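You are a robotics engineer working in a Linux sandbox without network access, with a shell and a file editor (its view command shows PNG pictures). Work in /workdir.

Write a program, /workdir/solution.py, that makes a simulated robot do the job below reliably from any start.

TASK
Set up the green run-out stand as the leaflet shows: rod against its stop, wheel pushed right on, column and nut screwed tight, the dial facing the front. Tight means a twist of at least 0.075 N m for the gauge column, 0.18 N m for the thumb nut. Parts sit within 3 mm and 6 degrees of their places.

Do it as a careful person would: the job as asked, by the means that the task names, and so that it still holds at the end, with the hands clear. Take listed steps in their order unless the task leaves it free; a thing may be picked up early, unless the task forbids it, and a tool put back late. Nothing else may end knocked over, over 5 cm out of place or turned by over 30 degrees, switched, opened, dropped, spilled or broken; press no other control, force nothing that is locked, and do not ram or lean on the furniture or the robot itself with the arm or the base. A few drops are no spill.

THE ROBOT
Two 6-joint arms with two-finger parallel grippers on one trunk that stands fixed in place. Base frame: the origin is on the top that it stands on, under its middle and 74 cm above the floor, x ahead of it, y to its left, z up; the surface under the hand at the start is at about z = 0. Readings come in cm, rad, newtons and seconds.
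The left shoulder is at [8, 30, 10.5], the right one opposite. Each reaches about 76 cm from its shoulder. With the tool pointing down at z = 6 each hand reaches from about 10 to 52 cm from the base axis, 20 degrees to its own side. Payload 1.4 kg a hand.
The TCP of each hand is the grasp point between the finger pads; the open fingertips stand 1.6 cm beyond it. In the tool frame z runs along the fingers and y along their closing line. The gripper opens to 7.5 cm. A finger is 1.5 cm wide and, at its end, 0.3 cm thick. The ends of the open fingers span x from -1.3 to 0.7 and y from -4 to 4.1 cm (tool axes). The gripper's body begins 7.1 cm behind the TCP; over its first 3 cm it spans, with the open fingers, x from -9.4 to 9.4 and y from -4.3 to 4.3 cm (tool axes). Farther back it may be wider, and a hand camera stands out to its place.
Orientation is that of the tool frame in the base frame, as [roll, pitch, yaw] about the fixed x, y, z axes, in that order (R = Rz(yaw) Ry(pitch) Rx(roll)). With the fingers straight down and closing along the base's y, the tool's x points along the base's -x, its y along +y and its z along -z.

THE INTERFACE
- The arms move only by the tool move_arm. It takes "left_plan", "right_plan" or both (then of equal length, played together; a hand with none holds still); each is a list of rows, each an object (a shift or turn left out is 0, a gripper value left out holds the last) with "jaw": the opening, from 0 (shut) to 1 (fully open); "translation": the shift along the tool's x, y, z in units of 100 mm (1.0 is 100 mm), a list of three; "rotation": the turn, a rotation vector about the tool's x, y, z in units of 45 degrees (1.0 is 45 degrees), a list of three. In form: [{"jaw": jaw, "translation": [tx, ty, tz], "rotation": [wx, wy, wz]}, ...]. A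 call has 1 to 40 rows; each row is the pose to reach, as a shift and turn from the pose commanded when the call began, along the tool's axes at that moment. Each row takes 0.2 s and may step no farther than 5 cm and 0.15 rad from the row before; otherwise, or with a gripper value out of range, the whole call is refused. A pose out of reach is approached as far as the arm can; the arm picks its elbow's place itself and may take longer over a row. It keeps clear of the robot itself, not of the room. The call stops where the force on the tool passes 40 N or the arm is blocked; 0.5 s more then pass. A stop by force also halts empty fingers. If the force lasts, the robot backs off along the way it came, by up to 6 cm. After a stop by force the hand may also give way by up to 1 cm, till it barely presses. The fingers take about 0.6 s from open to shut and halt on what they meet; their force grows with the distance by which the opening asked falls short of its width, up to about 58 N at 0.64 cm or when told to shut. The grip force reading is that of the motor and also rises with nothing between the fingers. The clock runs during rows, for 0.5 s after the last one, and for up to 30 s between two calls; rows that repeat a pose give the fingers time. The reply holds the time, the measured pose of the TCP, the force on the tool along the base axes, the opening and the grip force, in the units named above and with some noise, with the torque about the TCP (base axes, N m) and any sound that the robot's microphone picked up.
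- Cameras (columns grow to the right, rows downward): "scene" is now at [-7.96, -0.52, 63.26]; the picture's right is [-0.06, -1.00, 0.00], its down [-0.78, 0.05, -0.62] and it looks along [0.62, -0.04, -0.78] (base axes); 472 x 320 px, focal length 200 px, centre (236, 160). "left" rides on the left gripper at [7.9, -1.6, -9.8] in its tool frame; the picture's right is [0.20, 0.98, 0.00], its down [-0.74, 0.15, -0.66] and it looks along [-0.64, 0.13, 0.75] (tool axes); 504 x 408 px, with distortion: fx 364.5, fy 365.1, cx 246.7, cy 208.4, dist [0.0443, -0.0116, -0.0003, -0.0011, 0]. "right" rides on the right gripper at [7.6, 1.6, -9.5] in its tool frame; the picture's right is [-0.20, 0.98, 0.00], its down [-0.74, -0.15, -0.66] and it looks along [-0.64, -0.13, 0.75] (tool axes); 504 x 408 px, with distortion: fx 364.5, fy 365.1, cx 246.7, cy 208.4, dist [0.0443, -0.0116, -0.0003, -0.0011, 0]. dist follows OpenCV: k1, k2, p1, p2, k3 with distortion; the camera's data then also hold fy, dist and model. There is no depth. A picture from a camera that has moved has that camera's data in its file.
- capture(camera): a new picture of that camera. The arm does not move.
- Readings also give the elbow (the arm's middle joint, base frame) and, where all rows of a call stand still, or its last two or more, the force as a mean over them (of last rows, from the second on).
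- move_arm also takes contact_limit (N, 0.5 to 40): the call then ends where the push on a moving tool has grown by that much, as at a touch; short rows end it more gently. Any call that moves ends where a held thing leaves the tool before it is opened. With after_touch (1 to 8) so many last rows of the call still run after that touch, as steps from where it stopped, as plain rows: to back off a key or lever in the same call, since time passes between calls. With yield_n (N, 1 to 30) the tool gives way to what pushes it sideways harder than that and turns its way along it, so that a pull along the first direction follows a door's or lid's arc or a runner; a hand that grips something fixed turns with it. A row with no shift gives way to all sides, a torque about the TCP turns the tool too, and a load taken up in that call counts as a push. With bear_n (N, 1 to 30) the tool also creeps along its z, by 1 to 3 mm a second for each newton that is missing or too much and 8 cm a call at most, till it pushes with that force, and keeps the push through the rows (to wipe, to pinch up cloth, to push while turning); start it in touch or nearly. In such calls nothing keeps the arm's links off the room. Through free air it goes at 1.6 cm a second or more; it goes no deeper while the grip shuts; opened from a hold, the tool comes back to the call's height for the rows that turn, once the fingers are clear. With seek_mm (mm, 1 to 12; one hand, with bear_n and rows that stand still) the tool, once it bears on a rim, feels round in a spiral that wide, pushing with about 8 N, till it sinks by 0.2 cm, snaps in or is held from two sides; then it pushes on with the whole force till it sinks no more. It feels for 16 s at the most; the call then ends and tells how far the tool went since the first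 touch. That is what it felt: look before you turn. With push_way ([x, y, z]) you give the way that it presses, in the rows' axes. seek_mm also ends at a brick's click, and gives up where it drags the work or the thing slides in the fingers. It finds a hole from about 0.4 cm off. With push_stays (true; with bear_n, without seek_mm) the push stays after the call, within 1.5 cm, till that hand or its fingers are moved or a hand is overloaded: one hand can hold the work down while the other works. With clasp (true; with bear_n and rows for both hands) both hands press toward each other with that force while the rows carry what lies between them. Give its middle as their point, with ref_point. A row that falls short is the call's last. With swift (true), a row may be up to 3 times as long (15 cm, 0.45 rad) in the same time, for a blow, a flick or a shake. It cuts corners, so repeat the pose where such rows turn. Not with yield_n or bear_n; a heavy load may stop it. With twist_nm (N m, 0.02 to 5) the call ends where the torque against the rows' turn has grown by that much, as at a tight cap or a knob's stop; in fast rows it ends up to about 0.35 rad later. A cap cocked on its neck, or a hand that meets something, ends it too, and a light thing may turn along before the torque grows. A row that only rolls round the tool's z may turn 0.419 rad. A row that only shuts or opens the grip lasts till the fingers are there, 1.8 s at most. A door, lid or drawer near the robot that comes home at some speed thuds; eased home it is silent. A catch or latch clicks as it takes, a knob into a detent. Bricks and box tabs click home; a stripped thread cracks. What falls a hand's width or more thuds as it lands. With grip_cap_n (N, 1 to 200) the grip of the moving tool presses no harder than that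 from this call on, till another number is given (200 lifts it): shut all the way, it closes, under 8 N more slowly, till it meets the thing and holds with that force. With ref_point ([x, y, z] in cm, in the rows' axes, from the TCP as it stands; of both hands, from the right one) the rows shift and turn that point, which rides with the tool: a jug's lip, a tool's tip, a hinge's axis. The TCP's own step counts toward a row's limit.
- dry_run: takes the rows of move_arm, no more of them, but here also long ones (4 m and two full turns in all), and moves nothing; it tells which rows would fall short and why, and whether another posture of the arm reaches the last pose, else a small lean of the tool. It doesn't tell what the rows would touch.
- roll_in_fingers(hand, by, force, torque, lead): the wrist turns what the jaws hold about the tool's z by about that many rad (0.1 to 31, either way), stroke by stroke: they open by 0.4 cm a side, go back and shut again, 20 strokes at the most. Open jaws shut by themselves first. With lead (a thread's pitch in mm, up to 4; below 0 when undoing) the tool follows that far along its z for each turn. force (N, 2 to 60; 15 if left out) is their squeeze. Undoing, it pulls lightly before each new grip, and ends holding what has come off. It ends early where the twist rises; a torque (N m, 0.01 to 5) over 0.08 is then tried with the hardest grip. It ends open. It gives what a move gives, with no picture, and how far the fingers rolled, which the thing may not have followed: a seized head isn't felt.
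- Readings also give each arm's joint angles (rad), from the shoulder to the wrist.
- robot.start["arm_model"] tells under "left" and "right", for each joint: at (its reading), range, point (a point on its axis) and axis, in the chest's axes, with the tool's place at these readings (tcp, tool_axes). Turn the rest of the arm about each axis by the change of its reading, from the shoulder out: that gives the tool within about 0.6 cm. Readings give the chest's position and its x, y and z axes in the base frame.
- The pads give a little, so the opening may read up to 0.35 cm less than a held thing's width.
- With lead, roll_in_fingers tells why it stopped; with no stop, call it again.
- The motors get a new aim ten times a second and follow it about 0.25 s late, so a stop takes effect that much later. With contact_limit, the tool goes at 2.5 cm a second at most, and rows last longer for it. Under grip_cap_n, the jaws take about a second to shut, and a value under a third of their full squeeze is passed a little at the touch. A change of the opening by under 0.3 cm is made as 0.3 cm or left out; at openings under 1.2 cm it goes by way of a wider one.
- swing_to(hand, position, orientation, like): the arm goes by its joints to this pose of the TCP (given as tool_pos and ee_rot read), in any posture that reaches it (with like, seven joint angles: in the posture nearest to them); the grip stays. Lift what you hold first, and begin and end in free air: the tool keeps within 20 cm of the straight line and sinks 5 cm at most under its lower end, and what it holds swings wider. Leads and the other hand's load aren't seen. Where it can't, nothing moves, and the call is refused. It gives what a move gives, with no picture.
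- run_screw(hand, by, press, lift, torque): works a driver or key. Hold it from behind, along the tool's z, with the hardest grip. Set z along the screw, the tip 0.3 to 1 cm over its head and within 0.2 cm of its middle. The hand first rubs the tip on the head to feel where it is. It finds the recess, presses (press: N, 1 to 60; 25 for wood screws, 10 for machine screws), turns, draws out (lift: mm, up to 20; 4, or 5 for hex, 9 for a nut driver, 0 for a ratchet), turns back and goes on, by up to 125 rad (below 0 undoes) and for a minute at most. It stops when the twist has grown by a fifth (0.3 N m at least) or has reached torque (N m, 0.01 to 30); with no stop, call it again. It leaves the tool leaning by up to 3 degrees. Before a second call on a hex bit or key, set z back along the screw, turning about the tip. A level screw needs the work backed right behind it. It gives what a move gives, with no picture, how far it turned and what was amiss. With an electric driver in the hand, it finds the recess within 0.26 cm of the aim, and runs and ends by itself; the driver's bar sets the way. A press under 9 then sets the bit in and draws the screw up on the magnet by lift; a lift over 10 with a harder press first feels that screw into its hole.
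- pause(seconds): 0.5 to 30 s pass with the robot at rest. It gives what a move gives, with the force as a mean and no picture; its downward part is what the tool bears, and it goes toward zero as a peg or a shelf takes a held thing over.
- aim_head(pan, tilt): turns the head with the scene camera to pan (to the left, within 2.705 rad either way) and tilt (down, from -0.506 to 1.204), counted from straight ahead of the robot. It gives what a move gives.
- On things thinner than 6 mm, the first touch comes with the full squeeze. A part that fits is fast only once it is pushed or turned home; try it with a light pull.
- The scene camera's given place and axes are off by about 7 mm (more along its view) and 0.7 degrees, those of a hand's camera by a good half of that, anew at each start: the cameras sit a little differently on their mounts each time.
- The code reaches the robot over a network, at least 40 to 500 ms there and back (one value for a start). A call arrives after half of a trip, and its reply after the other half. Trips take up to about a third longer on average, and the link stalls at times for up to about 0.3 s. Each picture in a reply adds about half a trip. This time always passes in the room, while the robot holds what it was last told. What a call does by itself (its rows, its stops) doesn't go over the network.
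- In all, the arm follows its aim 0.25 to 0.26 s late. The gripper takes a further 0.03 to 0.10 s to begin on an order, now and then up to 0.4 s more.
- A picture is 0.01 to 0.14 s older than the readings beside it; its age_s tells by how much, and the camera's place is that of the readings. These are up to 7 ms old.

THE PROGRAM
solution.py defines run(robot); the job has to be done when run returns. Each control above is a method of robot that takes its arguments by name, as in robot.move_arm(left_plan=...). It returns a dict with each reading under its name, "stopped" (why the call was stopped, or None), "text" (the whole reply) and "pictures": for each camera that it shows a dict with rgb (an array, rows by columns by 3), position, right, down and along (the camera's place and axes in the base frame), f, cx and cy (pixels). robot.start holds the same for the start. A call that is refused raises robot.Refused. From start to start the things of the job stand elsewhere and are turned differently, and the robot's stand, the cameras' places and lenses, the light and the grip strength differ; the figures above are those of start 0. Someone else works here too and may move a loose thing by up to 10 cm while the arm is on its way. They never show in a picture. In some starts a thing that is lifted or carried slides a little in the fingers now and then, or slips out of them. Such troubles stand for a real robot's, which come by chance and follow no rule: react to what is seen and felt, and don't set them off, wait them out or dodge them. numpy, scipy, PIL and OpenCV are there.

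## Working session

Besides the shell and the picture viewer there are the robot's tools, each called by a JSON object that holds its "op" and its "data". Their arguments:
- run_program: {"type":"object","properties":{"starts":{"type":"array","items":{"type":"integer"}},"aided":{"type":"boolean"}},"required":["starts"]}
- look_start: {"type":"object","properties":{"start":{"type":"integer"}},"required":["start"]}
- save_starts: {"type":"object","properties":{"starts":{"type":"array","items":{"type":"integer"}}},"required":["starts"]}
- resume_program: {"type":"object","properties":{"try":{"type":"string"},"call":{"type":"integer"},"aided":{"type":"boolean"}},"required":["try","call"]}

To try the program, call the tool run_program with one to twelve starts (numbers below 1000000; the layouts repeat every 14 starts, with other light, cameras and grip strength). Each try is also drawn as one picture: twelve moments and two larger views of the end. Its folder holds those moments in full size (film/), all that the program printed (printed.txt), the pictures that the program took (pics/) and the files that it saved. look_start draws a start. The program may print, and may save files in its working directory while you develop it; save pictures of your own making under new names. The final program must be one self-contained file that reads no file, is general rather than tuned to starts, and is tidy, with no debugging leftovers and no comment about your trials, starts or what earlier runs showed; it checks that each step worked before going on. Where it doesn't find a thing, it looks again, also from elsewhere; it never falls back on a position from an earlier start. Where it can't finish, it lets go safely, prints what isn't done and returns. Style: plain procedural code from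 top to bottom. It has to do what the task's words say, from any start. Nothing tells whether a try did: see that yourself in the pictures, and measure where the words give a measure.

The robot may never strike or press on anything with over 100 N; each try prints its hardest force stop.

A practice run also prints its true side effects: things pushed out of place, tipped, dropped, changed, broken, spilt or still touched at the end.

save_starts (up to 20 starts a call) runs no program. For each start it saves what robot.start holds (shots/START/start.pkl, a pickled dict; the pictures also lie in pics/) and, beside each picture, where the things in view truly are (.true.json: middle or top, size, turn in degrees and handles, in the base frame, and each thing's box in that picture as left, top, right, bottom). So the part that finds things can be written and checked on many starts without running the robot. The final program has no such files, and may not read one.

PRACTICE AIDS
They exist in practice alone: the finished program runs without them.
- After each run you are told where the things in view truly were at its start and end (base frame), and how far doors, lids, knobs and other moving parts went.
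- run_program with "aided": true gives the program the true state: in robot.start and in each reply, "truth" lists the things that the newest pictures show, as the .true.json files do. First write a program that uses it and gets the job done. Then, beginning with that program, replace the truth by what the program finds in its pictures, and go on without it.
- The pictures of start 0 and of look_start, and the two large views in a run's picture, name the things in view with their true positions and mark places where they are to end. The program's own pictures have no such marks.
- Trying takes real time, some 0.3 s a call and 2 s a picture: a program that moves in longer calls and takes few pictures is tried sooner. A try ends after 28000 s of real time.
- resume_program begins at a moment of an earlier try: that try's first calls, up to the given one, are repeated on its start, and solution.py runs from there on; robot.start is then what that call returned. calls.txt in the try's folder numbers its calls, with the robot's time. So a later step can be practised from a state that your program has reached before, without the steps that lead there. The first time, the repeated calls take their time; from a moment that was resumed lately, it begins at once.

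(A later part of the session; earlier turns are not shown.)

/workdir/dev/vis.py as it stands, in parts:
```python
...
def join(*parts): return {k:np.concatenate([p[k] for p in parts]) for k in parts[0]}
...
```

```bash
cd /workdir; cat dev/vis.py dev/standba.py dev/parts0.py
```

```text
import cv2
import numpy as np
from scipy.spatial import ConvexHull
from kin import *
cv2.setNumThreads(1)
I4=np.eye(4)
def apply(M,P): return np.asarray(P)@M[:3,:3].T+M[:3,3]
def twist(x): return T(rot(x[3:6]),x[:3])
def untwist(M): return np.r_[M[:3,3],Rot.from_matrix(M[:3,:3]).as_rotvec()]
def unit(v): return v/np.maximum(np.linalg.norm(v,axis=-1,keepdims=True),1e-12)
def hull(P):
    eq=ConvexHull(P).equations
    eq=eq[np.unique(eq.round(4),axis=0,return_index=True)[1]]
    return np.vstack([eq,np.repeat(eq[:1],max(0,20-len(eq)),0)])[:20]
def piece(points=(),tangents=(),cones=(),solids=(),frame=I4,faces=np.zeros(6)):
    P=apply(frame,np.reshape(points,(-1,3))); D=np.reshape(tangents,(-1,3))@frame[:3,:3].T
    C=[np.r_[apply(frame,(0,0,z0)),apply(frame,(0,0,z1)),r0,r1] for r0,z0,r1,z1 in cones]
    return dict(P=P,D=D,F=np.tile(faces,(len(P),1)),C=np.reshape(C,(-1,8)),S=np.reshape([hull(apply(frame,s)) for s in solids],(-1,20,4)))
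def join(*parts): return {k:np.concatenate([p[k] for p in parts]) for k in parts[0]}
def line(a,b,step=0.3,faces=np.zeros(6)):
    a,b=np.array(a,float),np.array(b,float); n=max(1,int(round(np.linalg.norm(b-a),1)/step+.01))
    return piece(a+np.outer((np.arange(n)+.5)/n,b-a),np.tile(unit(b-a),(n,1)),faces=faces)
def ring(r,z,frame=I4,n=None):
    n=n or int(np.clip(round(r,1)*20+.1,12,48)); a=np.arange(n)*2*np.pi/n; c,s=np.cos(a),np.sin(a)
    return piece(np.c_[r*c,r*s,z+0*a],np.c_[-s,c,0*a],frame=frame)
def lathe(profile,frame=I4,skip=()):
    a=np.arange(16)*np.pi/8; circ=lambda r,z: np.c_[.96*r*np.cos(a),.96*r*np.sin(a),z+0*a]
    cones=[(*p,*q) for p,q in zip(profile,profile[1:]) if abs(p[1]-q[1])>1e-6]
    return join(piece(cones=cones,solids=[np.r_[circ(*c[:2]),circ(*c[2:])] for c in cones],frame=frame),*[ring(r,z,frame) for i,(r,z) in enumerate(profile) if i not in skip])
def prism(poly,z0,z1,frame=I4,step=.3,parts=None):
    up=lambda Q,z: apply(frame,np.c_[Q,np.full(len(Q),z)])
    poly=np.array(poly,float); A,B=up(poly,z0),up(poly,z1)
    L=[line(p,q,step) for X,Y in ((A,np.roll(A,1,0)),(B,np.roll(B,1,0)),(A,B)) for p,q in zip(X,Y)]
    return join(piece(solids=[np.r_[A[i],B[i]] for i in parts or [slice(None)]]),*L)
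def box(x0,x1,y0,y1,z0,z1,step=.3): return prism([(x0,y0),(x1,y0),(x1,y1),(x0,y1)],z0,z1,step=step)
def at(x,y,z=0): return T(p=(x,y,z))
def samples(model,eye):
    P,D=[model['P']],[model['D']]
    for c in model['C']:
        a,b,r0,r1=c[:3],c[3:6],c[6],c[7]; h=np.linalg.norm(b-a); u=(b-a)/h
        e=eye-a; along=e@u; v=e-along*u; d=max(np.linalg.norm(v),1e-6); v=v/d; w=np.cross(u,v)
        k=np.clip((r0+(r1-r0)*along/h)/d,-1,1); n=max(1,int(round(h,1)/.25+.01)); t=(np.arange(n)[:,None]+.5)/n
        for s in (1,-1):
            m=k*v+s*np.sqrt(1-k*k)*w; p,q=a+r0*m,b+r1*m
            P.append(p+t*(q-p)); D.append(np.tile(unit(q-p),(n,1)))
    return np.concatenate(P),np.concatenate(D)
def hidden(S,eye,P,slack=0.08):
    if not len(S) or not len(P): return np.zeros(len(P),bool)
    d=P-eye; L=np.linalg.norm(d,axis=1); d=(d/L[:,None]).astype(np.float32)
    a=(S[...,:3]@eye+S[...,3]).astype(np.float32); b=(d@S[...,:3].reshape(-1,3).T.astype(np.float32)).reshape(len(P),*a.shape)
    t=-a/np.where(np.abs(b)<1e-7,1e-7,b)
    t0=np.where(b<=-1e-7,t,0).max(2); t1=np.where(b>-1e-7,t,1e9).min(2)
    return (np.minimum(t1,L[:,None])-t0>slack).any(1)
def project(pic,Q):
    z=np.maximum(Q[...,2],0.5); x,y=Q[...,0]/z,Q[...,1]/z
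    k1,k2,p1,p2=pic.get('dist',np.zeros(5))[:4]; r2=np.minimum(x*x+y*y,2); k=1+r2*(k1+k2*r2)
    return np.stack([pic['f']*(x*k+2*p1*x*y+p2*(r2+2*x*x))+pic['cx'],pic.get('fy',pic['f'])*(y*k+p1*(r2+2*y*y)+2*p2*x*y)+pic['cy']],-1)
def rays(pic,uv):
    K=np.array([[pic['f'],0,pic['cx']],[0,pic.get('fy',pic['f']),pic['cy']],[0,0,1]])
    xy=cv2.undistortPoints(np.reshape(uv,(-1,1,2)).astype(float),K,np.array(pic.get('dist',np.zeros(5)),float))[:,0]
    return np.c_[xy,np.ones(len(xy))]
def pick(img,uv): 
    uv=uv.astype(np.float32)
    return cv2.remap(img,uv[...,0],uv[...,1],cv2.INTER_LINEAR,borderMode=cv2.BORDER_REPLICATE)
def gradients(pic):
    if 'gx' not in pic:
        im=cv2.GaussianBlur(pic['rgb'].astype(np.float32),(0,0),0.7)
        pic['gx']=cv2.Scharr(im,-1,1,0,scale=1/32); pic['gy']=cv2.Scharr(im,-1,0,1,scale=1/32)
    return pic['gx'],pic['gy']
def visible(pic,model,M,blockers=(),mask=None):
    eye=inv(M)[:3,3]; P,D=samples(model,eye); Q=apply(M,P); uv=project(pic,Q); H,W=pic['rgb'].shape[:2]
    ok=(Q[:,2]>2)&(uv>3).all(1)&(uv<(W-4,H-4)).all(1)
    v=model['P']-eye; ok[:len(v)]&=(v*model['F'][:,:3]).sum(1)*(v*model['F'][:,3:]).sum(1)<=0
    if mask is not None: ok[ok]=~mask[uv[ok,1].astype(int),uv[ok,0].astype(int)]
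    ok[ok]=~hidden(model['S'],eye,P[ok])
    for other,N in blockers: ok[ok]=~hidden(other['S'],inv(N)[:3,3],apply(inv(N),Q[ok]))
    t=project(pic,apply(M,P+0.01*D))-uv
    ok&=np.linalg.norm(t,axis=1)>0.002*pic['f']/np.maximum(Q[:,2],1)
    t=unit(t)
    return P,uv,np.c_[-t[:,1],t[:,0]],ok
def response(pic,uv,n,reach):
    s=np.arange(-reach,reach+.1,.5); pts=uv[:,None]+s[:,None]*n[:,None]; gx,gy=gradients(pic); t=np.c_[n[:,1],-n[:,0]][:,None]
    GX=sum(pick(gx,pts+k*t) for k in (-1.5,0,1.5))/3; GY=sum(pick(gy,pts+k*t) for k in (-1.5,0,1.5))/3
    a=np.linalg.norm(GX*n[:,None,:1]+GY*n[:,None,1:],axis=2); b=np.linalg.norm(GX*n[:,None,1:]-GY*n[:,None,:1],axis=2)
    return s,np.maximum(a-b,0)
def nearest_edges(pic,uv,n,reach,floor=2.0):
    s,g=response(pic,uv,n,reach+1); mid=g[:,1:-1]
    peak=(mid>=g[:,:-2])&(mid>g[:,2:])&(mid>floor)
    score=peak*np.sqrt(mid)*np.exp(-0.5*(s[1:-1]/(0.7*reach))**2); j=score.argmax(1); i=np.arange(len(uv))
    a,b,c=g[i,j],g[i,j+1],g[i,j+2]; off=s[j+1]+0.25*(a-c)/np.minimum(a-2*b+c,-1e-6)
    return off,np.where(score[i,j]>0,b,0)
def draw(pic,items,scale=2,mask=None,col=(0,0,255)):
    im=cv2.resize(pic['rgb'][:,:,::-1],None,fx=scale,fy=scale,interpolation=cv2.INTER_CUBIC)
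    for k,(model,M) in enumerate(items):
        P,uv,n,ok=visible(pic,model,M,items[:k]+items[k+1:],mask)
        for p in uv[ok]: cv2.circle(im,tuple(int(x) for x in ((p+.5)*scale-.5)*8),5,col,-1,cv2.LINE_AA,3)
    return im[::-1,::-1].copy()

def slab(x0,x1,y0,y1,z0,z1,c,step=.6):
    mid=np.array([x0+x1,y0+y1,0])/2; a,b=(x1-x0)/2,(y1-y0)/2; up=np.array([0,0,1.]); L=[]; pts=[]
    for n,d,e in (((1,0,0),a,b),((-1,0,0),a,b),((0,1,0),b,a),((0,-1,0),b,a)):
        n=np.array(n,float); t=np.cross(up,n)*(e-c)
        for out,z,f in ((d-c,z1,np.r_[up,n+up]),(d,z1-c,np.r_[n+up,n]),(d,z0+c,np.r_[n,n-up])):
            p=mid+out*n+z*up; L.append(line(p-t,p+t,step,f)); pts+=[p-t,p+t]
    return join(piece(solids=[np.array(pts)]),*L)
FINGER=np.array([(x,y,z) for z,xs,ys in ((1.6,(-.5,.45),(0,.3)),(-1.5,(-2.9,.8),(0,.62)),(-4.8,(-6,.95),(0,1.8)),(-6.3,(-9.4,.95),(0,2.3))) for x in xs for y in ys])
def finger_mask(pic,mt,width,grow=6):
    m=np.zeros(pic['rgb'].shape[:2],np.uint8); m[345:]=1
    for s in (1,-1):
        uv=project(pic,apply(inv(mt),(FINGER+(0,width/2,0))*(1,s,1)))
        for k in range(0,12,4): cv2.fillConvexPoly(m,cv2.convexHull(uv[k:k+8].round().astype(np.int32)),1)
    return cv2.dilate(m,np.ones((2*grow+1,2*grow+1),np.uint8))>0
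def fit(terms,x,sigma,reaches,x0=None):
    """terms: (pic, model, place(x) -> model in the camera, blockers, mask)"""
    x=np.array(x,float); x0=x.copy() if x0 is None else x0; W=np.diag(1/np.square(sigma)) if np.ndim(sigma)==1 else sigma
    for reach in reaches:
        found=[]; total=0
        for pic,model,place,blockers,mask in terms:
            P,uv,n,ok=visible(pic,model,place(x),blockers,mask); total+=ok.sum()
            if not ok.any(): continue
            P,uv,n=P[ok],uv[ok],n[ok]; off,g=nearest_edges(pic,uv,n,reach); k=g>0
            found.append((pic,place,P[k],uv[k]+off[k,None]*n[k],n[k],np.minimum(g[k]/8,1)))
        if not sum(len(f[2]) for f in found): return dict(x=x,H=0*W,good=0,total=total,rms=9)
        res=lambda x: np.concatenate([((project(pic,apply(place(x),P))-e)*n).sum(1) for pic,place,P,e,n,g in found])
        g=np.concatenate([f[5] for f in found]); r=res(x)
        J=np.stack([(res(x+1e-4*d)-r)/1e-4 for d in np.eye(len(x))],1); dx=0*x
        for scale in (reach/2,reach/3,reach/4,reach/4,reach/5):
            w=g/(1+((r+J@dx)/max(scale,.5))**2)**2/max(reach/3,1)**2
            H=J.T@(J*w[:,None]); dx=-np.linalg.solve(H+W,J.T@(w*r)+W@(x-x0))
        x=x+dx; r=r+J@dx
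    k=np.abs(r)<1
    return dict(x=x,H=H,good=int(k.sum()),total=int(total),rms=float(np.sqrt(np.mean(r[k]**2))) if k.any() else 9)
def hsv(pic):
    if 'hsv' not in pic: pic['hsv']=cv2.cvtColor(cv2.GaussianBlur(pic['rgb'],(0,0),.8).astype(np.float32)/255,cv2.COLOR_RGB2HSV)
    return pic['hsv']
def green(pic):
    h,s,v=hsv(pic).transpose(2,0,1); return (h>125)&(h<180)&(s>.25)&(v>.08)
def as_pic(pic,m):
    p={k:v for k,v in pic.items() if k not in('gx','gy','hsv')}; p['rgb']=np.repeat((m*150).astype(np.uint8)[...,None],3,2); return p
def edge_field(pic,blur=0):
    if 'field' not in pic:
        gx,gy=gradients(pic); a,b,c=(gx*gx).sum(2),(gy*gy).sum(2),(gx*gy).sum(2)
        pic['field']={0:np.dstack([a-b,2*c])/(a+b+16)[...,None]}
    if blur not in pic['field']: pic['field'][blur]=cv2.GaussianBlur(pic['field'][0],(0,0),blur)
    return pic['field'][blur]
def match(pic,model,M,moves,blockers=(),mask=None,blur=0,most=200):
    """mean edge agreement of the model at M @ move, for small moves"""
    P,uv,n,ok=visible(pic,model,M,blockers,mask); k=np.nonzero(ok)[0]
    if len(k)<5: return np.zeros(len(moves)),0
    k=k[::len(k)//most+1]; P,n=P[k],n[k]; A=M@moves
    uv=project(pic,P@A[:,:3,:3].transpose(0,2,1)+A[:,None,:3,3])
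    return (pick(edge_field(pic,blur),uv)*np.c_[n[:,0]**2-n[:,1]**2,2*n[:,0]*n[:,1]]).sum(2).mean(1),ok.sum()
def shifts(*axes):
    g=np.stack(np.meshgrid(*axes,indexing='ij'),-1).reshape(-1,len(axes)); M=np.tile(I4,(len(g),1,1)); M[:,:len(axes),3]=g
    return M
from vis import *; import pickle,sys
np.set_printoptions(precision=3,suppress=True,linewidth=170)
G0=dict(x0=-5,x1=13,y0=-16.5,y1=16.5,c=.2,z0=0,px=3.4,py=10,pz=2.21,dx=1.7,dy=7,dr=.29,dh=.92,dc=.12,by=13.3,br=1.02,bh=1.53,bb=.5,sx=7,sr=.37,sh=1.22,gx=11.6,gr=.3,gh=9.1,wx0=-3.9,wx1=11.9,wy=15.4,wr=.73,wz=2.25)
def stand(g,coarse=False):
    globals().update(g); Z=2.2
    L=[slab(x0,x1,y0,y1,z0,Z,c)]
    C=[(px,py,pz),(px,-py,pz),(-px,-py,pz),(-px,py,pz)]
    L+=[line(C[i],C[i-1],.4) for i in range(4)]
    if coarse: return join(*L)
    L+=[lathe([(dr,Z),(dr,Z+dh-dc),(dr-dc,Z+dh)],at(a*dx,b*dy),skip=(1,)) for a in(1,-1) for b in (1,-1)]
    L+=[lathe([(br,Z),(br,Z+bh)],at(0,by),skip=(0,)),lathe([(sr,Z),(sr,Z+sh-.1),(sr-.1,Z+sh)],at(sx,0),skip=(1,)),lathe([(gr,Z),(gr,Z+gh-.2),(gr-.12,Z+gh)],at(gx,0),skip=(1,))]
    L+=[join(ring(wr,wz,at(a,b*wy)),piece(solids=[[(a+.6*np.cos(t),b*wy+.6*np.sin(t),z) for t in np.arange(6)*np.pi/3 for z in (2.2,2.8)]])) for a in (wx0,wx1) for b in (1,-1)]
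    return join(*L)
def find(pic,C,mask,yaws=np.radians(np.arange(-24,25,3))):
    xs=np.arange(5,65,.5); ys=np.arange(-55,60,.5); X,Y=np.meshgrid(xs,ys,indexing='ij'); Q=apply(inv(C),np.stack([X,Y,0*X+2.2],-1))
    v=np.where(mask,0,green(pic)*2-1.).astype(np.float32); v[[0,-1]]=0; v[:,[0,-1]]=0
    o=pick(v,project(pic,Q))*(Q[...,2]>3); best=(-1e9,)
    u=np.arange(-44,45)*.5; A,B=np.meshgrid(u,u,indexing='ij')
    for a in yaws:
        x=np.cos(a)*A+np.sin(a)*B; y=-np.sin(a)*A+np.cos(a)*B
        t=np.where((abs(x)<3.5)&(abs(y)<10),-1,np.where((abs(x-4)<8.6)&(abs(y)<16),1,np.where((abs(x-4)<13)&(abs(y)<20),-.3,0))).astype(np.float32)
        r=cv2.filter2D(o.astype(np.float32),-1,t,borderType=cv2.BORDER_CONSTANT); i,j=np.unravel_index(r.argmax(),r.shape)
        best=max(best,(r[i,j],xs[i],ys[j],a))
    return best[0],T(rz(best[3]),(best[1],best[2],0))
def track(s,model,cm):
    pic=s['pic']; h=s['cam']; C=campose(pic); mt=inv(pose(s['read'],h))@C
    mask=finger_mask(pic,mt,s['read'][h+'_grip_width'],10); sc,B=find(pic,C,mask); M=inv(C)@B
    sg=[3,3,3,.1,.1,.1]
    f=fit([(as_pic(pic,green(pic)),cm,lambda x:M@twist(x),(),mask)],np.zeros(6),sg,(20,14,10,6,4))
    f=fit([(pic,model,lambda x:M@twist(x),(),mask)],f['x'],sg,(5,3,2,2))
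    return dict(s,mask=mask,M=M@twist(f['x']),f=f,sc=sc)
def ba(V,g,mk,keys,its=(3,2,2,2),sig=[3,3,3,.1,.1,.1],free=None):
    for reach in its:
        model=mk(g); pert=[mk(dict(g,**{k:g[k]+1e-3})) for k in keys]; A=np.eye(len(keys))*4.; b=np.zeros(len(keys)); keep=[]; rs=[]
        for v in V:
            pic,M=v['pic'],v['M']; P,uv,n,ok=visible(pic,model,M,v.get('blockers',()),v['mask']); idx=np.nonzero(ok)[0]
            off,gg=nearest_edges(pic,uv[ok],n[ok],reach); idx=idx[gg>0]; r=-off[gg>0]; w=np.minimum(gg[gg>0]/8,1)/(1+(r/max(reach/3,.6))**2)**2; eye=inv(M)[:3,3]; rs.append(r)
            d=lambda M2,P2: ((project(pic,apply(M2,P2[idx]))-uv[idx])*n[idx]).sum(1)
            Jp=np.stack([d(M@twist(1e-4*e),P)/1e-4 for e in np.eye(6)],1); cols=[]
            for m in pert:
                P2=samples(m,eye)[0]; cols.append(d(M,P2)/1e-3 if len(P2)==len(P) else 0*r)
            Jg=np.stack(cols,1); Hp=np.linalg.inv(Jp.T@(Jp*w[:,None])+np.diag(1/np.square(sig))); Hx=Jp.T@(Jg*w[:,None]); bp=Jp.T@(w*r)
            A+=Jg.T@(Jg*w[:,None])-Hx.T@Hp@Hx; b+=Jg.T@(w*r)-Hx.T@Hp@bp; keep.append((Hp,Hx,bp))
        dg=-np.linalg.solve(A,b); g=dict(g,**{k:g[k]+x for k,x in zip(keys,dg)})
        for v,(Hp,Hx,bp) in zip(V,keep): v['M']=v['M']@twist(-Hp@(bp+Hx@dg)); v['H']=np.linalg.inv(Hp)
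        print(reach,'med',np.median(np.abs(np.concatenate(rs))).round(3))
    print({k:round(float(v),3) for k,v in g.items()})
    return g
if __name__=='__main__':
    g=dict(G0); V=[]; model=stand(g); cm=stand(g,True)
    for run in ('004_start0','004_start6'):
        for s in pickle.load(open(f'/workdir/runs/{run}/shots.pkl','rb')):
            if s['tag']=='cal':
                v=track(s,model,cm); v['run']=run; V.append(v)
                for k in ('gx','gy','hsv'): v['pic'].pop(k,0)
    print([round(v['f']['good']/v['f']['total'],2) for v in V])
    keys=[k for k in g if k not in('dy','dc','pz')]
    g=ba(V,g,stand,keys,(6,5,4,3,3,2,2))
    model=stand(g); ims=[draw(V[i]['pic'],[(model,V[i]['M'])],2,V[i]['mask']) for i in (3,18,33,52)]
    cv2.imwrite('/workdir/tmp/a.png',np.vstack([np.hstack(ims[:2]),np.hstack(ims[2:])]))
    for v in V:
        for k in ('gx','gy','hsv'): v['pic'].pop(k,0)
    pickle.dump((V,g),open('/workdir/tmp/stand.pkl','wb'))
from vis import *
XZ=T(np.array([[0,0,1.],[1,0,0],[0,1,0]]))   # polygon (y, z), extruded along x
def vee(g): a,zv=g['a'],g['zv']; L,H,W=g['L'],g['H'],g['W']; return prism([(0,0),(L,0),(L,H),(a,H),(0,zv),(-a,H),(-L,H),(-L,0)][1:],-W,W,XZ,parts=([0,1,2,3,6],[0,3,4,5,6]))
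def sleeve(g): return join(lathe([(g['r'],0),(g['r'],g['h']-g['c']),(g['r']-g['c'],g['h'])],skip=(2,)),ring(g['b'],g['h']))
def arm(g): return join(box(g['x0'],g['x1'],-g['w'],g['w'],0,g['h']),ring(g['r0'],g['h']),ring(g['r1'],g['h'],at(g['xd'],0)),ring(g['r2'],g['h'],at(g['xp'],0)))
def nut(g): return join(lathe([(g['r'],0),(g['r'],g['h']-g['c']),(g['r']-g['c'],g['h'])],skip=(1,)),ring(g['b'],g['h']))
G=dict(vee=dict(a=1.9,zv=2.7,L=2.8,H=4.6,W=1.3),sleeve=dict(r=1.3,h=5,c=.03,b=.63),arm=dict(x0=-8.2,x1=5.9,w=1.1,h=1.4,r0=.63,r1=.45,r2=.35,xd=-7,xp=4.6),nut=dict(r=1.4,h=1.6,c=.08,b=.45))
```

View /workdir/start0/pics/000_scene.png

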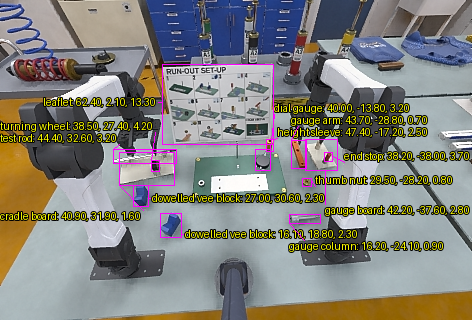

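```bash
cd /workdir; cat tmp/sm.py tmp/mm.py; cat dev/errmodel2.py; cat solution.py; python -c "
import json
for s in range(14):
    print('---',s)
    for t in json.load(open(f'shots/{s}/pics/000_scene.true.json')) if 0 else []: pass
print(open('shots/0/pics/000_scene.true.json').read()[:3000])
"
```

```text
import sys,cv2,numpy as np,pickle
# sm.py pkl scale cols crop(x0,y0,x1,y1|-) idx/tags...
S=pickle.load(open(sys.argv[1],'rb')); sc=float(sys.argv[2]); cols=int(sys.argv[3]); cr=sys.argv[4]
idx=[]
for a in sys.argv[5:]:
    idx+= [int(a)] if a.lstrip('-').isdigit() else [i for i,s in enumerate(S) if a in s['tag']]
ims=[]
for i in idx:
    im=S[i]['pic']['rgb'][::-1,::-1,::-1]
    if cr!='-': x0,y0,x1,y1=map(int,cr.split(',')); im=im[y0:y1,x0:x1]
    im=cv2.resize(im,None,fx=sc,fy=sc,interpolation=cv2.INTER_CUBIC if sc>=1 else cv2.INTER_AREA)
    cv2.putText(im,f"{i} {S[i]['tag']}",(3,14),0,0.5,(0,0,255),1); ims.append(im)
while len(ims)%cols: ims.append(ims[0]*0)
cv2.imwrite('/workdir/tmp/a.png',np.vstack([np.hstack(ims[i:i+cols]) for i in range(0,len(ims),cols)]))
import sys,cv2,numpy as np
# usage: mm.py out scale cols [-r] files...
out=sys.argv[1]; sc=float(sys.argv[2]); cols=int(sys.argv[3]); fs=sys.argv[4:]
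rot='-r' in fs; fs=[f for f in fs if f!='-r']
ims=[]
for f in fs:
    im=cv2.imread(f)
    if rot: im=im[::-1,::-1]
    im=cv2.resize(im,None,fx=sc,fy=sc,interpolation=cv2.INTER_CUBIC if sc>=1 else cv2.INTER_AREA)
    cv2.putText(im,f.split('/')[-1][:-4],(3,14),0,0.5,(0,0,255),1)
    ims.append(im)
H=max(i.shape[0] for i in ims); W=max(i.shape[1] for i in ims)
ims=[cv2.copyMakeBorder(i,0,H-i.shape[0],0,W-i.shape[1],0) for i in ims]
while len(ims)%cols: ims.append(ims[0]*0)
cv2.imwrite(out,np.vstack([np.hstack(ims[i:i+cols]) for i in range(0,len(ims),cols)]))
exec(open('errmodel.py').read().split("for run in")[0])
import sys
D=[]
for run,B in (('004_start0',at(29.99,-3.54)),('004_start6',at(30,-3.51))):
  for h in SIDE:
    W=[v for v in V if v['run']==run and v['cam']==h]
    mt=inv(pose(W[0]['read'],h))@campose(W[0]['pic']); mt[:3,:3]=Rot.from_matrix(mt[:3,:3]).as_matrix()
    for v in W: v['R']=campose(v['pic'])@inv(mt); v['q']=ik(h,v['R']); v['t']=gtorque(h,v['q'])
    W[0]['dir']=np.zeros(6)
    for a,b in zip(W,W[1:]): b['dir']=np.sign(b['q']-a['q'])
    W=[v for v in W if v['f']['good']/v['f']['total']>.6]; D.append((run,B,h,mt,W))
e=1e-6
for name,bt,br,tt,sag,dr in (('base t',2,e,.25,e,e),('tool t',e,e,2,e,e),('base t, r',2,.02,.25,e,e),('base t+sag',2,e,.25,.01,e),('base t+sag+dir',2,e,.25,.01,.003)):
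    print(name)
    for run,B,h,mt,W in D:
        sg=np.r_[[.05]*6,[tt]*3,[.007]*3,[bt]*3,[br]*3,[sag]*6,[dr]*6]
        def res(y):
            return np.array([untwist(inv(v['M'])@inv(twist(y[12:18])@fk(h,v['q']+y[:6]+y[18:24]*v['t']+y[24:30]*v['dir'])@twist(y[6:12])@mt)@B) for v in W])
        f=least_squares(lambda x:np.r_[(res(x*sg)/[.04,.04,.04,.001,.001,.001]).ravel(),x],np.zeros(len(sg)),max_nfev=8); y=f.x*sg; r=res(y)
        print('  rms',(np.sqrt((r**2).mean(0))*[10,10,10,57,57,57]).round(2),'dq',y[:6],'tool',y[6:9].round(2),'base',y[12:15].round(2),*[y[k:k+n] for k,n in ((15,3),(18,6),(24,6)) if abs(y[k:k+n]).max()>1e-4])
import sys; sys.path.insert(0,'/workdir/dev')
from harness import *
def run(robot):
    sys.stdout=open('log.txt','w',buffering=1)
    L=Log(robot); rng=np.random.default_rng(1)
    tr={t['name']:np.array(t['centre']) for t in robot.start['truth']}
    for h in SIDE: L.swing(h,T(ori(0,20),(36,33*SIDE[h],21)))
    for h in SIDE:
        s=SIDE[h]
        M=T(ori(-90*s,0),(12,12*s,12)); L.swing(h,M)
        for j in (0.75,0.5,0.25,0,1):
            L.go(h,M,jaw=j,hold=4); L.snap(h,'jaw')
        L.swing(h,T(ori(0,20),(36,33*SIDE[h],21)))
    M=T(ori(-60,0),(22,6,14)); 
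    L.swing('right',T(ori(100,30),(18,-15,17)))
    for sp in (-110,-60,-15,30,75,110):
        M=T(ori(-60,0,sp),(22,8,14)); L.swing('left',M); L.snap('right','grip'); 
    for h in SIDE: L.swing(h,T(ori(0,20),(36,33*SIDE[h],21)))
    for name,h in (('dowelled vee block','left'),('turning wheel','left'),('test rod','left'),('end stop','right'),('height sleeve','right'),('gauge arm','right'),('dial gauge','right'),('gauge column','right'),('thumb nut','right')):
        s=SIDE[h]; P=tr[name]; n=0; az=np.arctan2(P[1]-30*s,P[0]-6); dirs=[]
        for _ in range(30000):
            R=rz(az+rng.uniform(-.5,.5))@rx(rng.uniform(-.5,.5))@ry(-rng.uniform(-0.5,0.4))@DOWN@rz(rng.uniform(-2,2))
            M=view(h,P,R,rng.uniform(14,21)+(name=='test rod')*8,(0,-0.15))
            if margin(h,M)<0.06 or M[2,3]<(13 if name=='gauge column' else 10) or M[0,3]>46 or np.hypot(M[0,3]-41,M[1,3]-tr['leaflet'][1])<15: continue
            d=(M@mount(h))[:3,2]
            if any(d@e>0.93 for e in dirs): continue
            dirs.append(d)
            L.swing(h,M); L.snap(h,name); n+=1
            if n==6: break
        L.swing(h,T(ori(0,20),(34,33*SIDE[h],21)))
    L.save()
--- 0
--- 1
--- 2
--- 3
--- 4
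--- 5
--- 6
--- 7
--- 8
--- 9
--- 10
--- 11
--- 12
--- 13
{"time_s": 0.0, "things": [{"name": "dowelled vee block", "centre": [16.1, 18.8, 2.3], "size": [2.6, 5.6, 4.6], "yaw": 64.0, "tilt": 0, "foot_top_z": [0.0, 4.6], "box": [160, 213, 181, 237]}, {"name": "dowelled vee block", "centre": [27.0, 30.6, 2.3], "size": [2.6, 5.6, 4.6], "yaw": 95.0, "tilt": 0, "foot_top_z": [0.0, 4.6], "box": [133, 185, 148, 206]}, {"name": "end stop", "centre": [38.2, -38.0, 3.7], "size": [1.6, 1.6, 5.1], "yaw": -84.0, "tilt": 0, "foot_top_z": [1.1, 6.2], "box": [324, 152, 332, 161]}, {"name": "test rod", "centre": [44.4, 32.6, 3.2], "size": [24.0, 1.2, 1.3], "yaw": -79.0, "tilt": 0, "foot_top_z": [2.6, 3.8], "box": [113, 149, 176, 163]}, {"name": "turning wheel", "centre": [38.5, 27.4, 4.2], "size": [1.8, 4.0, 4.0], "yaw": -79.0, "tilt": 0, "foot_top_z": [2.2, 6.2], "box": [151, 160, 159, 171]}, {"name": "height sleeve", "centre": [47.4, -17.2, 2.5], "size": [2.6, 2.6, 5.0], "yaw": -88.0, "tilt": 0, "foot_top_z": [0.0, 5.0], "box": [266, 139, 273, 151]}, {"name": "gauge arm", "centre": [43.7, -28.8, 0.7], "size": [2.2, 14.1, 1.4], "yaw": -90.0, "tilt": 0, "foot_top_z": [0.0, 1.4], "box": [291, 140, 306, 168]}, {"name": "dial gauge", "centre": [40.0, -13.8, 3.2], "size": [5.2, 2.0, 10.9], "yaw": -112.0, "tilt": 90, "foot_top_z": [2.2, 4.2], "box": [255, 149, 270, 170]}, {"name": "gauge column", "centre": [16.2, -24.1, 0.9], "size": [2.6, 2.6, 10.2], "yaw": -147.0, "tilt": 96, "foot_top_z": [-1.2, 3.0], "box": [289, 214, 320, 223]}, {"name": "thumb nut", "centre": [29.5, -28.2, 0.8], "size": [2.8, 2.8, 1.6], "yaw": 48.0, "tilt": 0, "foot_top_z": [0.0, 1.6], "box": [302, 178, 311, 186]}, {"name": "cradle board", "centre": [40.9, 31.9, 1.6], "size": [20.0, 12.0, 3.3], "yaw": -79.0, "tilt": 0,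 "foot_top_z": [0.0, 3.3], "box": [119, 152, 174, 185]}, {"name": "gauge board", "centre": [42.2, -37.6, 2.8], "size": [8.0, 13.0, 5.6], "yaw": -84.0, "tilt": 0, "foot_top_z": [0.0, 5.6], "box": [305, 139, 337, 170]}, {"name": "leaflet", "centre": [62.4, 2.1, 13.3], "size": [42.0, 19.3, 26.5], "yaw": -90.0, "tilt": 0, "foot_top_z": [0.0, 26.5], "box": [162, 64, 273, 144]}]}
```

```bash
cd /workdir; python -c "
import json,glob
short={'dowelled vee block':'vee','end stop':'stop','test rod':'rod','turning wheel':'whl','height sleeve':'slv','gauge arm':'arm','dial gauge':'dial','gauge column':'col','thumb nut':'nut','cradle board':'CR','gauge board':'GB','leaflet':'LF'}
for s in range(14):
    th={}
    for f in sorted(glob.glob(f'shots/{s}/pics/*.true.json')):
        for t in json.load(open(f))['things']: th[(t['name'],tuple(t['centre']))]=t
    print(s,'; '.join(f\"{short.get(t['name'],t['name'])} {t['centre'][0]:.0f},{t['centre'][1]:.0f},{t['centre'][2]} y{t['yaw']:.0f}\"+(f\" t{t['tilt']}\" if t['tilt'] else '') for t in th.values()))
"; python tmp/mm.py tmp/a.png 1 4 $(for s in 0 1 2 3 4 5 6 7 8 9 10 11 12 13; do ls shots/$s/pics/000_scene.png shots/$s/pics/000_room*.png 2>/dev/null | head -1; done)
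```

```text
0 vee 16,19,2.3 y64; vee 27,31,2.3 y95; stop 38,-38,3.7 y-84; rod 44,33,3.2 y-79; whl 38,27,4.2 y-79; slv 47,-17,2.5 y-88; arm 44,-29,0.7 y-90; dial 40,-14,3.2 y-112 t90; col 16,-24,0.9 y-147 t96; nut 30,-28,0.8 y48; CR 41,32,1.6 y-79; GB 42,-38,2.8 y-84; LF 62,2,13.3 y-90
1 vee 17,8,2.3 y19; vee 15,20,2.3 y17; stop 42,-23,3.7 y-122; rod 43,38,3.2 y-101; whl 36,35,4.2 y-101; slv 8,-15,2.5 y155; arm 20,-6,0.7 y-12; dial 51,-36,2.6 y23 t90; col 30,-28,1.0 y42 t97; nut 28,-18,0.8 y-93; GB 45,-25,2.8 y-122; CR 40,39,1.6 y-101; LF 61,11,13.3 y-89
2 vee 54,43,2.3 y150; vee 16,49,2.3 y4; stop 29,-22,3.7 y-86; rod 39,45,3.2 y-83; whl 33,40,4.2 y-83; slv 31,-30,2.5 y-89; arm 43,-1,0.7 y-1; dial 38,-12,1.0 y-136 t90; col 12,-7,0.9 y172 t96; nut 22,-15,0.8 y-105; GB 33,-22,2.8 y-86; CR 36,44,1.6 y-83; LF 57,11,13.3 y-90
3 vee 14,12,2.3 y40; vee 15,20,2.3 y-67; stop 44,-34,3.6 y-121; rod 41,28,3.2 y-72; whl 36,22,4.2 y-72; slv 41,-42,2.5 y176; arm 12,-10,0.7 y-139; dial 48,-7,1.4 y111 t77; col 19,-34,0.9 y-140 t96; nut 20,-20,0.8 y-73; CR 38,27,1.6 y-72; GB 46,-32,2.8 y-75; LF 63,-4,13.3 y-89
4 rod 47,12,3.2 y-101; LF 56,-29,13.3 y-88; CR 44,12,1.6 y-101
5 stop 45,-22,3.6 y141; rod 41,47,3.2 y-115; GB 47,-23,2.8 y-104; CR 38,48,1.6 y-115; LF 60,6,13.3 y-93
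6 vee 19,15,2.3 y166; vee 29,42,2.3 y-22; stop 28,-39,3.7 y-89; rod 42,26,3.2 y-96; whl 35,22,4.2 y-96; slv 38,-27,2.5 y89; arm 48,10,0.7 y-4; dial 46,-32,1.0 y153 t90; col 21,-20,5.1 y-110; nut 24,-29,0.8 y-33; CR 38,26,1.6 y-96; GB 32,-39,2.8 y-89; LF 62,-6,13.3 y-90
7 vee 48,10,2.3 y-155; vee 14,0,2.3 y64; stop 36,-34,3.7 y-80; rod 32,32,3.2 y-78; whl 26,27,4.2 y-78; slv 30,-31,2.5 y-172; arm 41,-20,0.7 y-81; dial 37,-20,2.4 y58 t104; col 14,-23,0.9 y-137 t96; nut 20,-7,0.8 y99; GB 40,-34,2.8 y-80; CR 29,32,1.6 y-78; LF 62,1,13.3 y-90
8 vee 6,10,2.3 y-65; vee 17,32,2.3 y101; stop 28,-34,3.7 y-96; rod 47,38,3.2 y-74; whl 42,33,4.2 y-74; slv 44,-30,2.5 y-85; arm 37,-18,0.7 y-88; dial 46,-18,2.1 y142 t100; col 28,-26,5.1 y-114; nut 16,-14,0.8 y-52; CR 44,38,1.6 y-74; GB 32,-34,2.8 y-96; LF 60,-4,13.3 y-93
9 vee 47,-1,2.3 y-164; vee 22,39,2.3 y-158; stop 31,-36,3.6 y89; rod 50,31,3.2 y-98; whl 42,28,4.2 y-98; slv 47,-35,2.5 y180; arm 19,-3,0.7 y-165; dial 13,-25,2.0 y106 t70; col 19,-21,5.1 y-73; nut 17,-14,0.8 y-65; GB 37,-36,2.8 y-94; CR 46,32,1.6 y-98; LF 63,-4,13.3 y-90
10 vee 25,26,2.3 y174; vee 14,-2,2.3 y33; stop 33,-33,3.7 y-75; rod 44,36,3.2 y-89; whl 38,31,4.2 y-89; slv 3,-17,2.5 y-4; arm 34,-21,0.7 y-90; dial 32,-27,1.9 y7 t87; col 16,-21,1.0 y-135 t97; nut 15,-12,0.8 y-85; GB 37,-32,2.8 y-75; CR 41,35,1.6 y-89; LF 54,-4,13.3 y-92
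11 vee 25,37,2.3 y97; vee 18,18,2.3 y19; stop 36,-24,3.6 y-139; rod 42,42,3.2 y-93; whl 35,38,4.2 y-93; slv 31,-37,2.5 y-121; arm 49,-29,0.7 y3; dial 45,-22,2.1 y-90 t83; col 17,-20,1.0 y-136 t97; nut 18,-7,0.8 y111; GB 38,-26,2.8 y-90; CR 38,42,1.6 y-93; LF 62,-2,13.3 y-90
12 vee 15,58,2.3 y-127; vee 28,54,2.3 y59; stop 42,-5,3.7 y-98; rod 42,58,3.2 y-89; whl 36,54,4.2 y-89; slv 29,5,2.5 y-88; arm 14,17,0.7 y-152; dial 12,-3,1.0 y-67 t90; col 20,-1,0.9 y-162 t96; nut 39,4,0.8 y-75; CR 39,58,1.6 y-89; GB 46,-6,2.8 y-98
13 vee 60,18,2.3 y2; vee 9,9,2.3 y-61; stop 35,-33,3.7 y-99; rod 40,32,3.2 y-61; whl 36,25,4.2 y-61; arm 9,-13,0.7 y-44; dial 14,-31,1.0 y-23 t90; col 27,-33,5.1 y-73; nut 34,-25,0.8 y-63; GB 39,-34,2.8 y-99; CR 37,30,1.6 y-61; LF 60,-15,13.3 y-85
```

View /workdir/tmp/a.png

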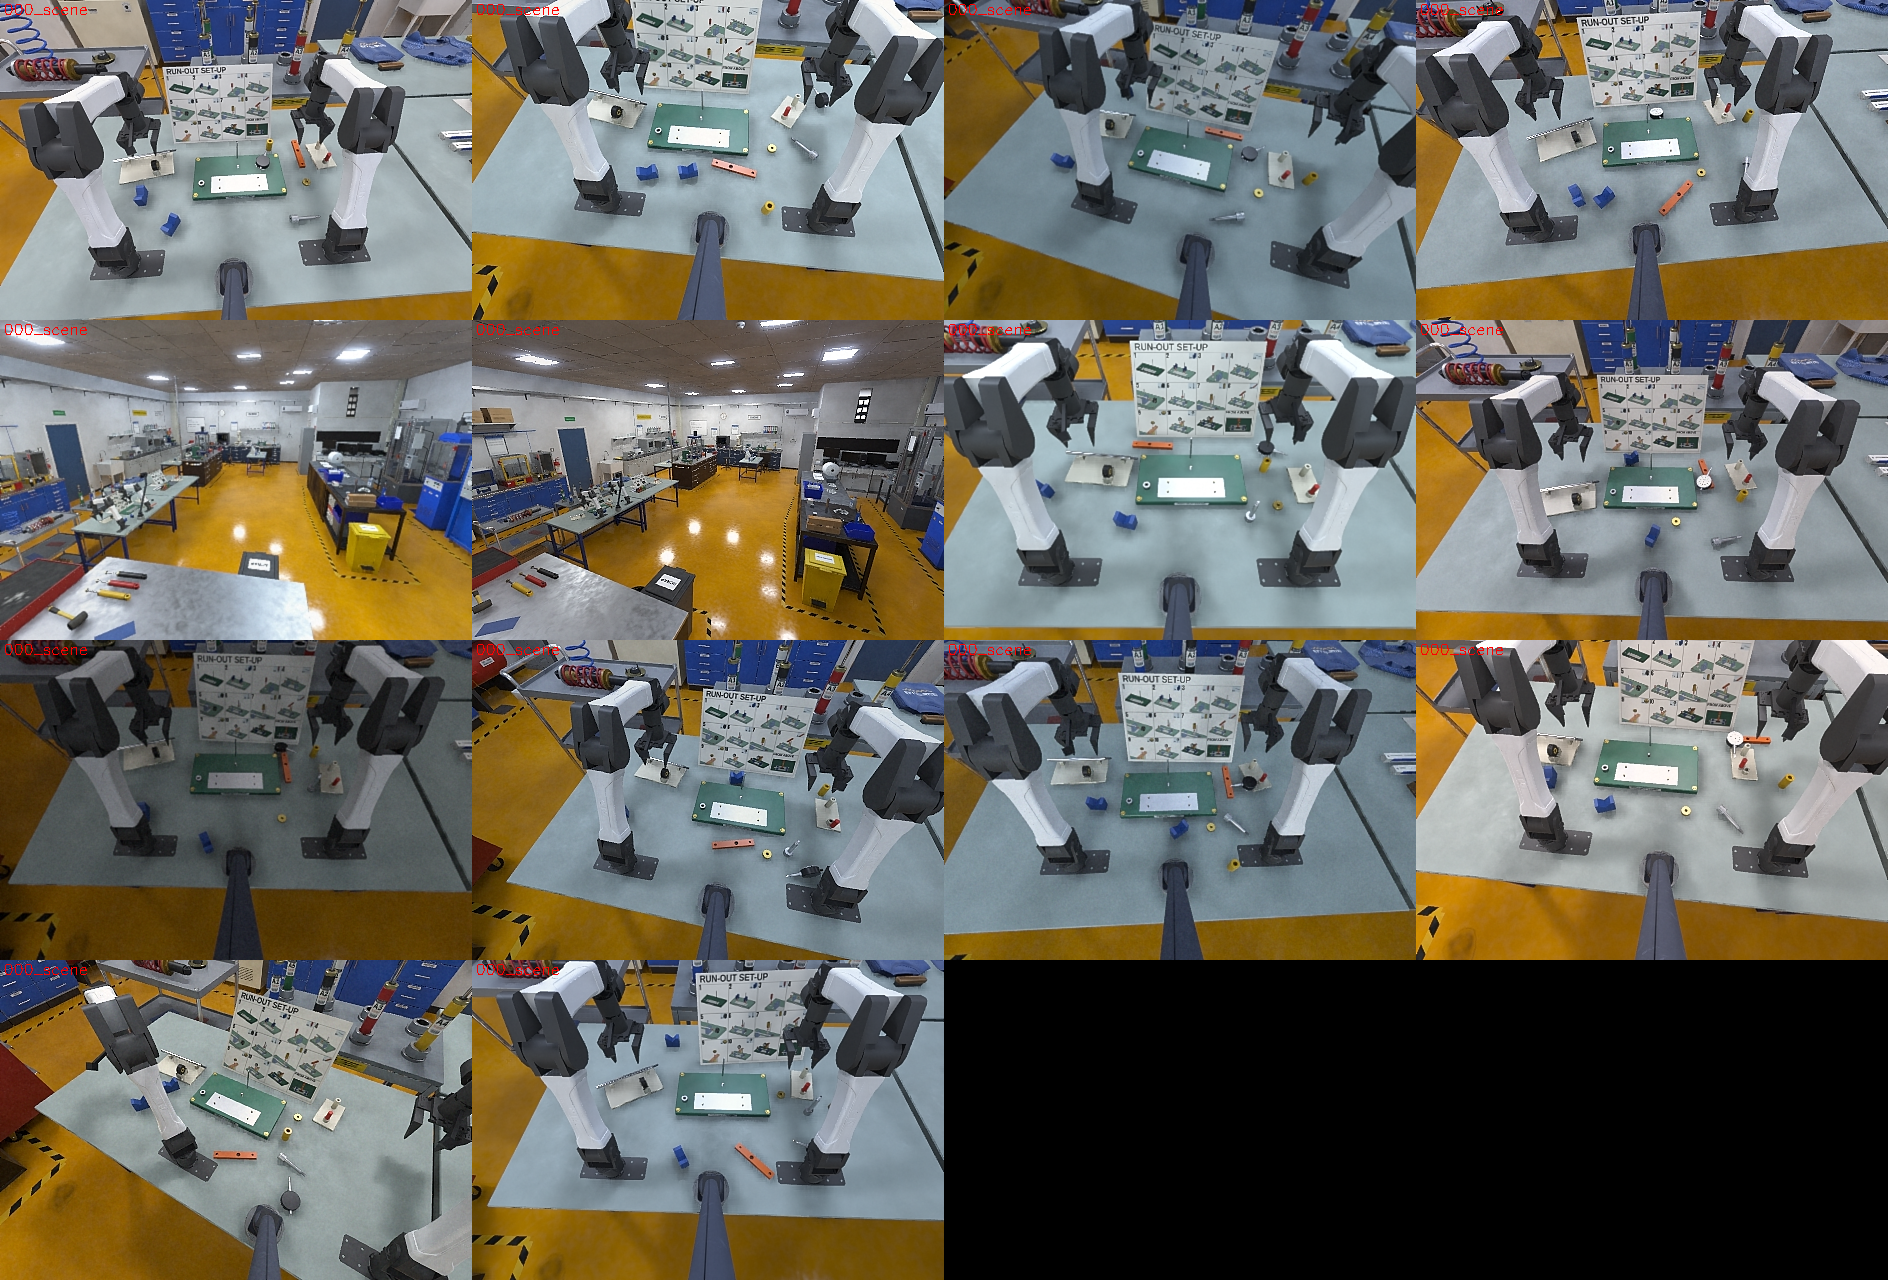

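```bash
cd /workdir; python tmp/sm.py runs/005_start7/shots.pkl 2 2 - 0 3 5 8; cat tmp/fing2.py | head -50
```

```text
import sys; sys.path.insert(0,'/workdir/dev')
from vis import *; import pickle
np.set_printoptions(precision=2,suppress=True,linewidth=160)
S=pickle.load(open('/workdir/runs/005_start7/shots.pkl','rb'))
s=S[4]; mt=inv(pose(s['read'],'left'))@campose(s['pic'])
def tri(obs):
    A=np.zeros((3,3)); b=np.zeros(3); L=[]
    for (u,v),w,side in obs:
        d=unit(mt[:3,:3]@rays(s['pic'],[u,v])[0]); o=mt[:3,3]-[0,side*w/2,0]
        if side<0: d=d*[1,-1,1]; o=o*[1,-1,1]
        Pm=np.eye(3)-np.outer(d,d); A+=Pm; b+=Pm@o; L.append((Pm,o))
    x=np.linalg.solve(A,b); return x,np.array([np.linalg.norm(Pm@(x-o)) for Pm,o in L])
print('tip',tri([((141.5,142),7.5,-1),((192.5,151),3.81,-1),((344,176),7.5,1),((298,168.5),3.81,1)]))
print('kink',tri([((106,185),7.5,-1),((167,196),3.81,-1),((227,208),0,-1),((384,230),7.5,1),((326,219),3.81,1),((268,212),0,1)]))
print('inner far kink',tri([((146.5,166),7.5,-1),((331,196),7.5,1),((288,190),3.81,1)]))
print('root inner near',tri([((45,333),7.5,-1),((138,341),3.81,-1)]))
print('root outer near',tri([((38,333),3.81,-1),((139,343),0,-1)]))
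print('outer knee',tri([((463,322),7.5,1),((395,312),3.81,1),((322,300),0,1)]))
print('far inner',tri([((320,369),7.5,1),((274,363),3.81,1)]), tri([((98,395),7.5,-1),((156,402),3.81,-1)]))
print('plate corner',tri([((262,367),7.5,1),((181,358),3.81,1),((86,350),0,1)]))
def onplane(u,v,y):
    d=mt[:3,:3]@rays(s['pic'],[u,v])[0]; return mt[:3,3]+d*(y-mt[1,3])/d[1]
for uv in ((331,196),(326,260),(320,369),(346,190),(375,260),(405,340)): print(uv,onplane(*uv,3.75))
```

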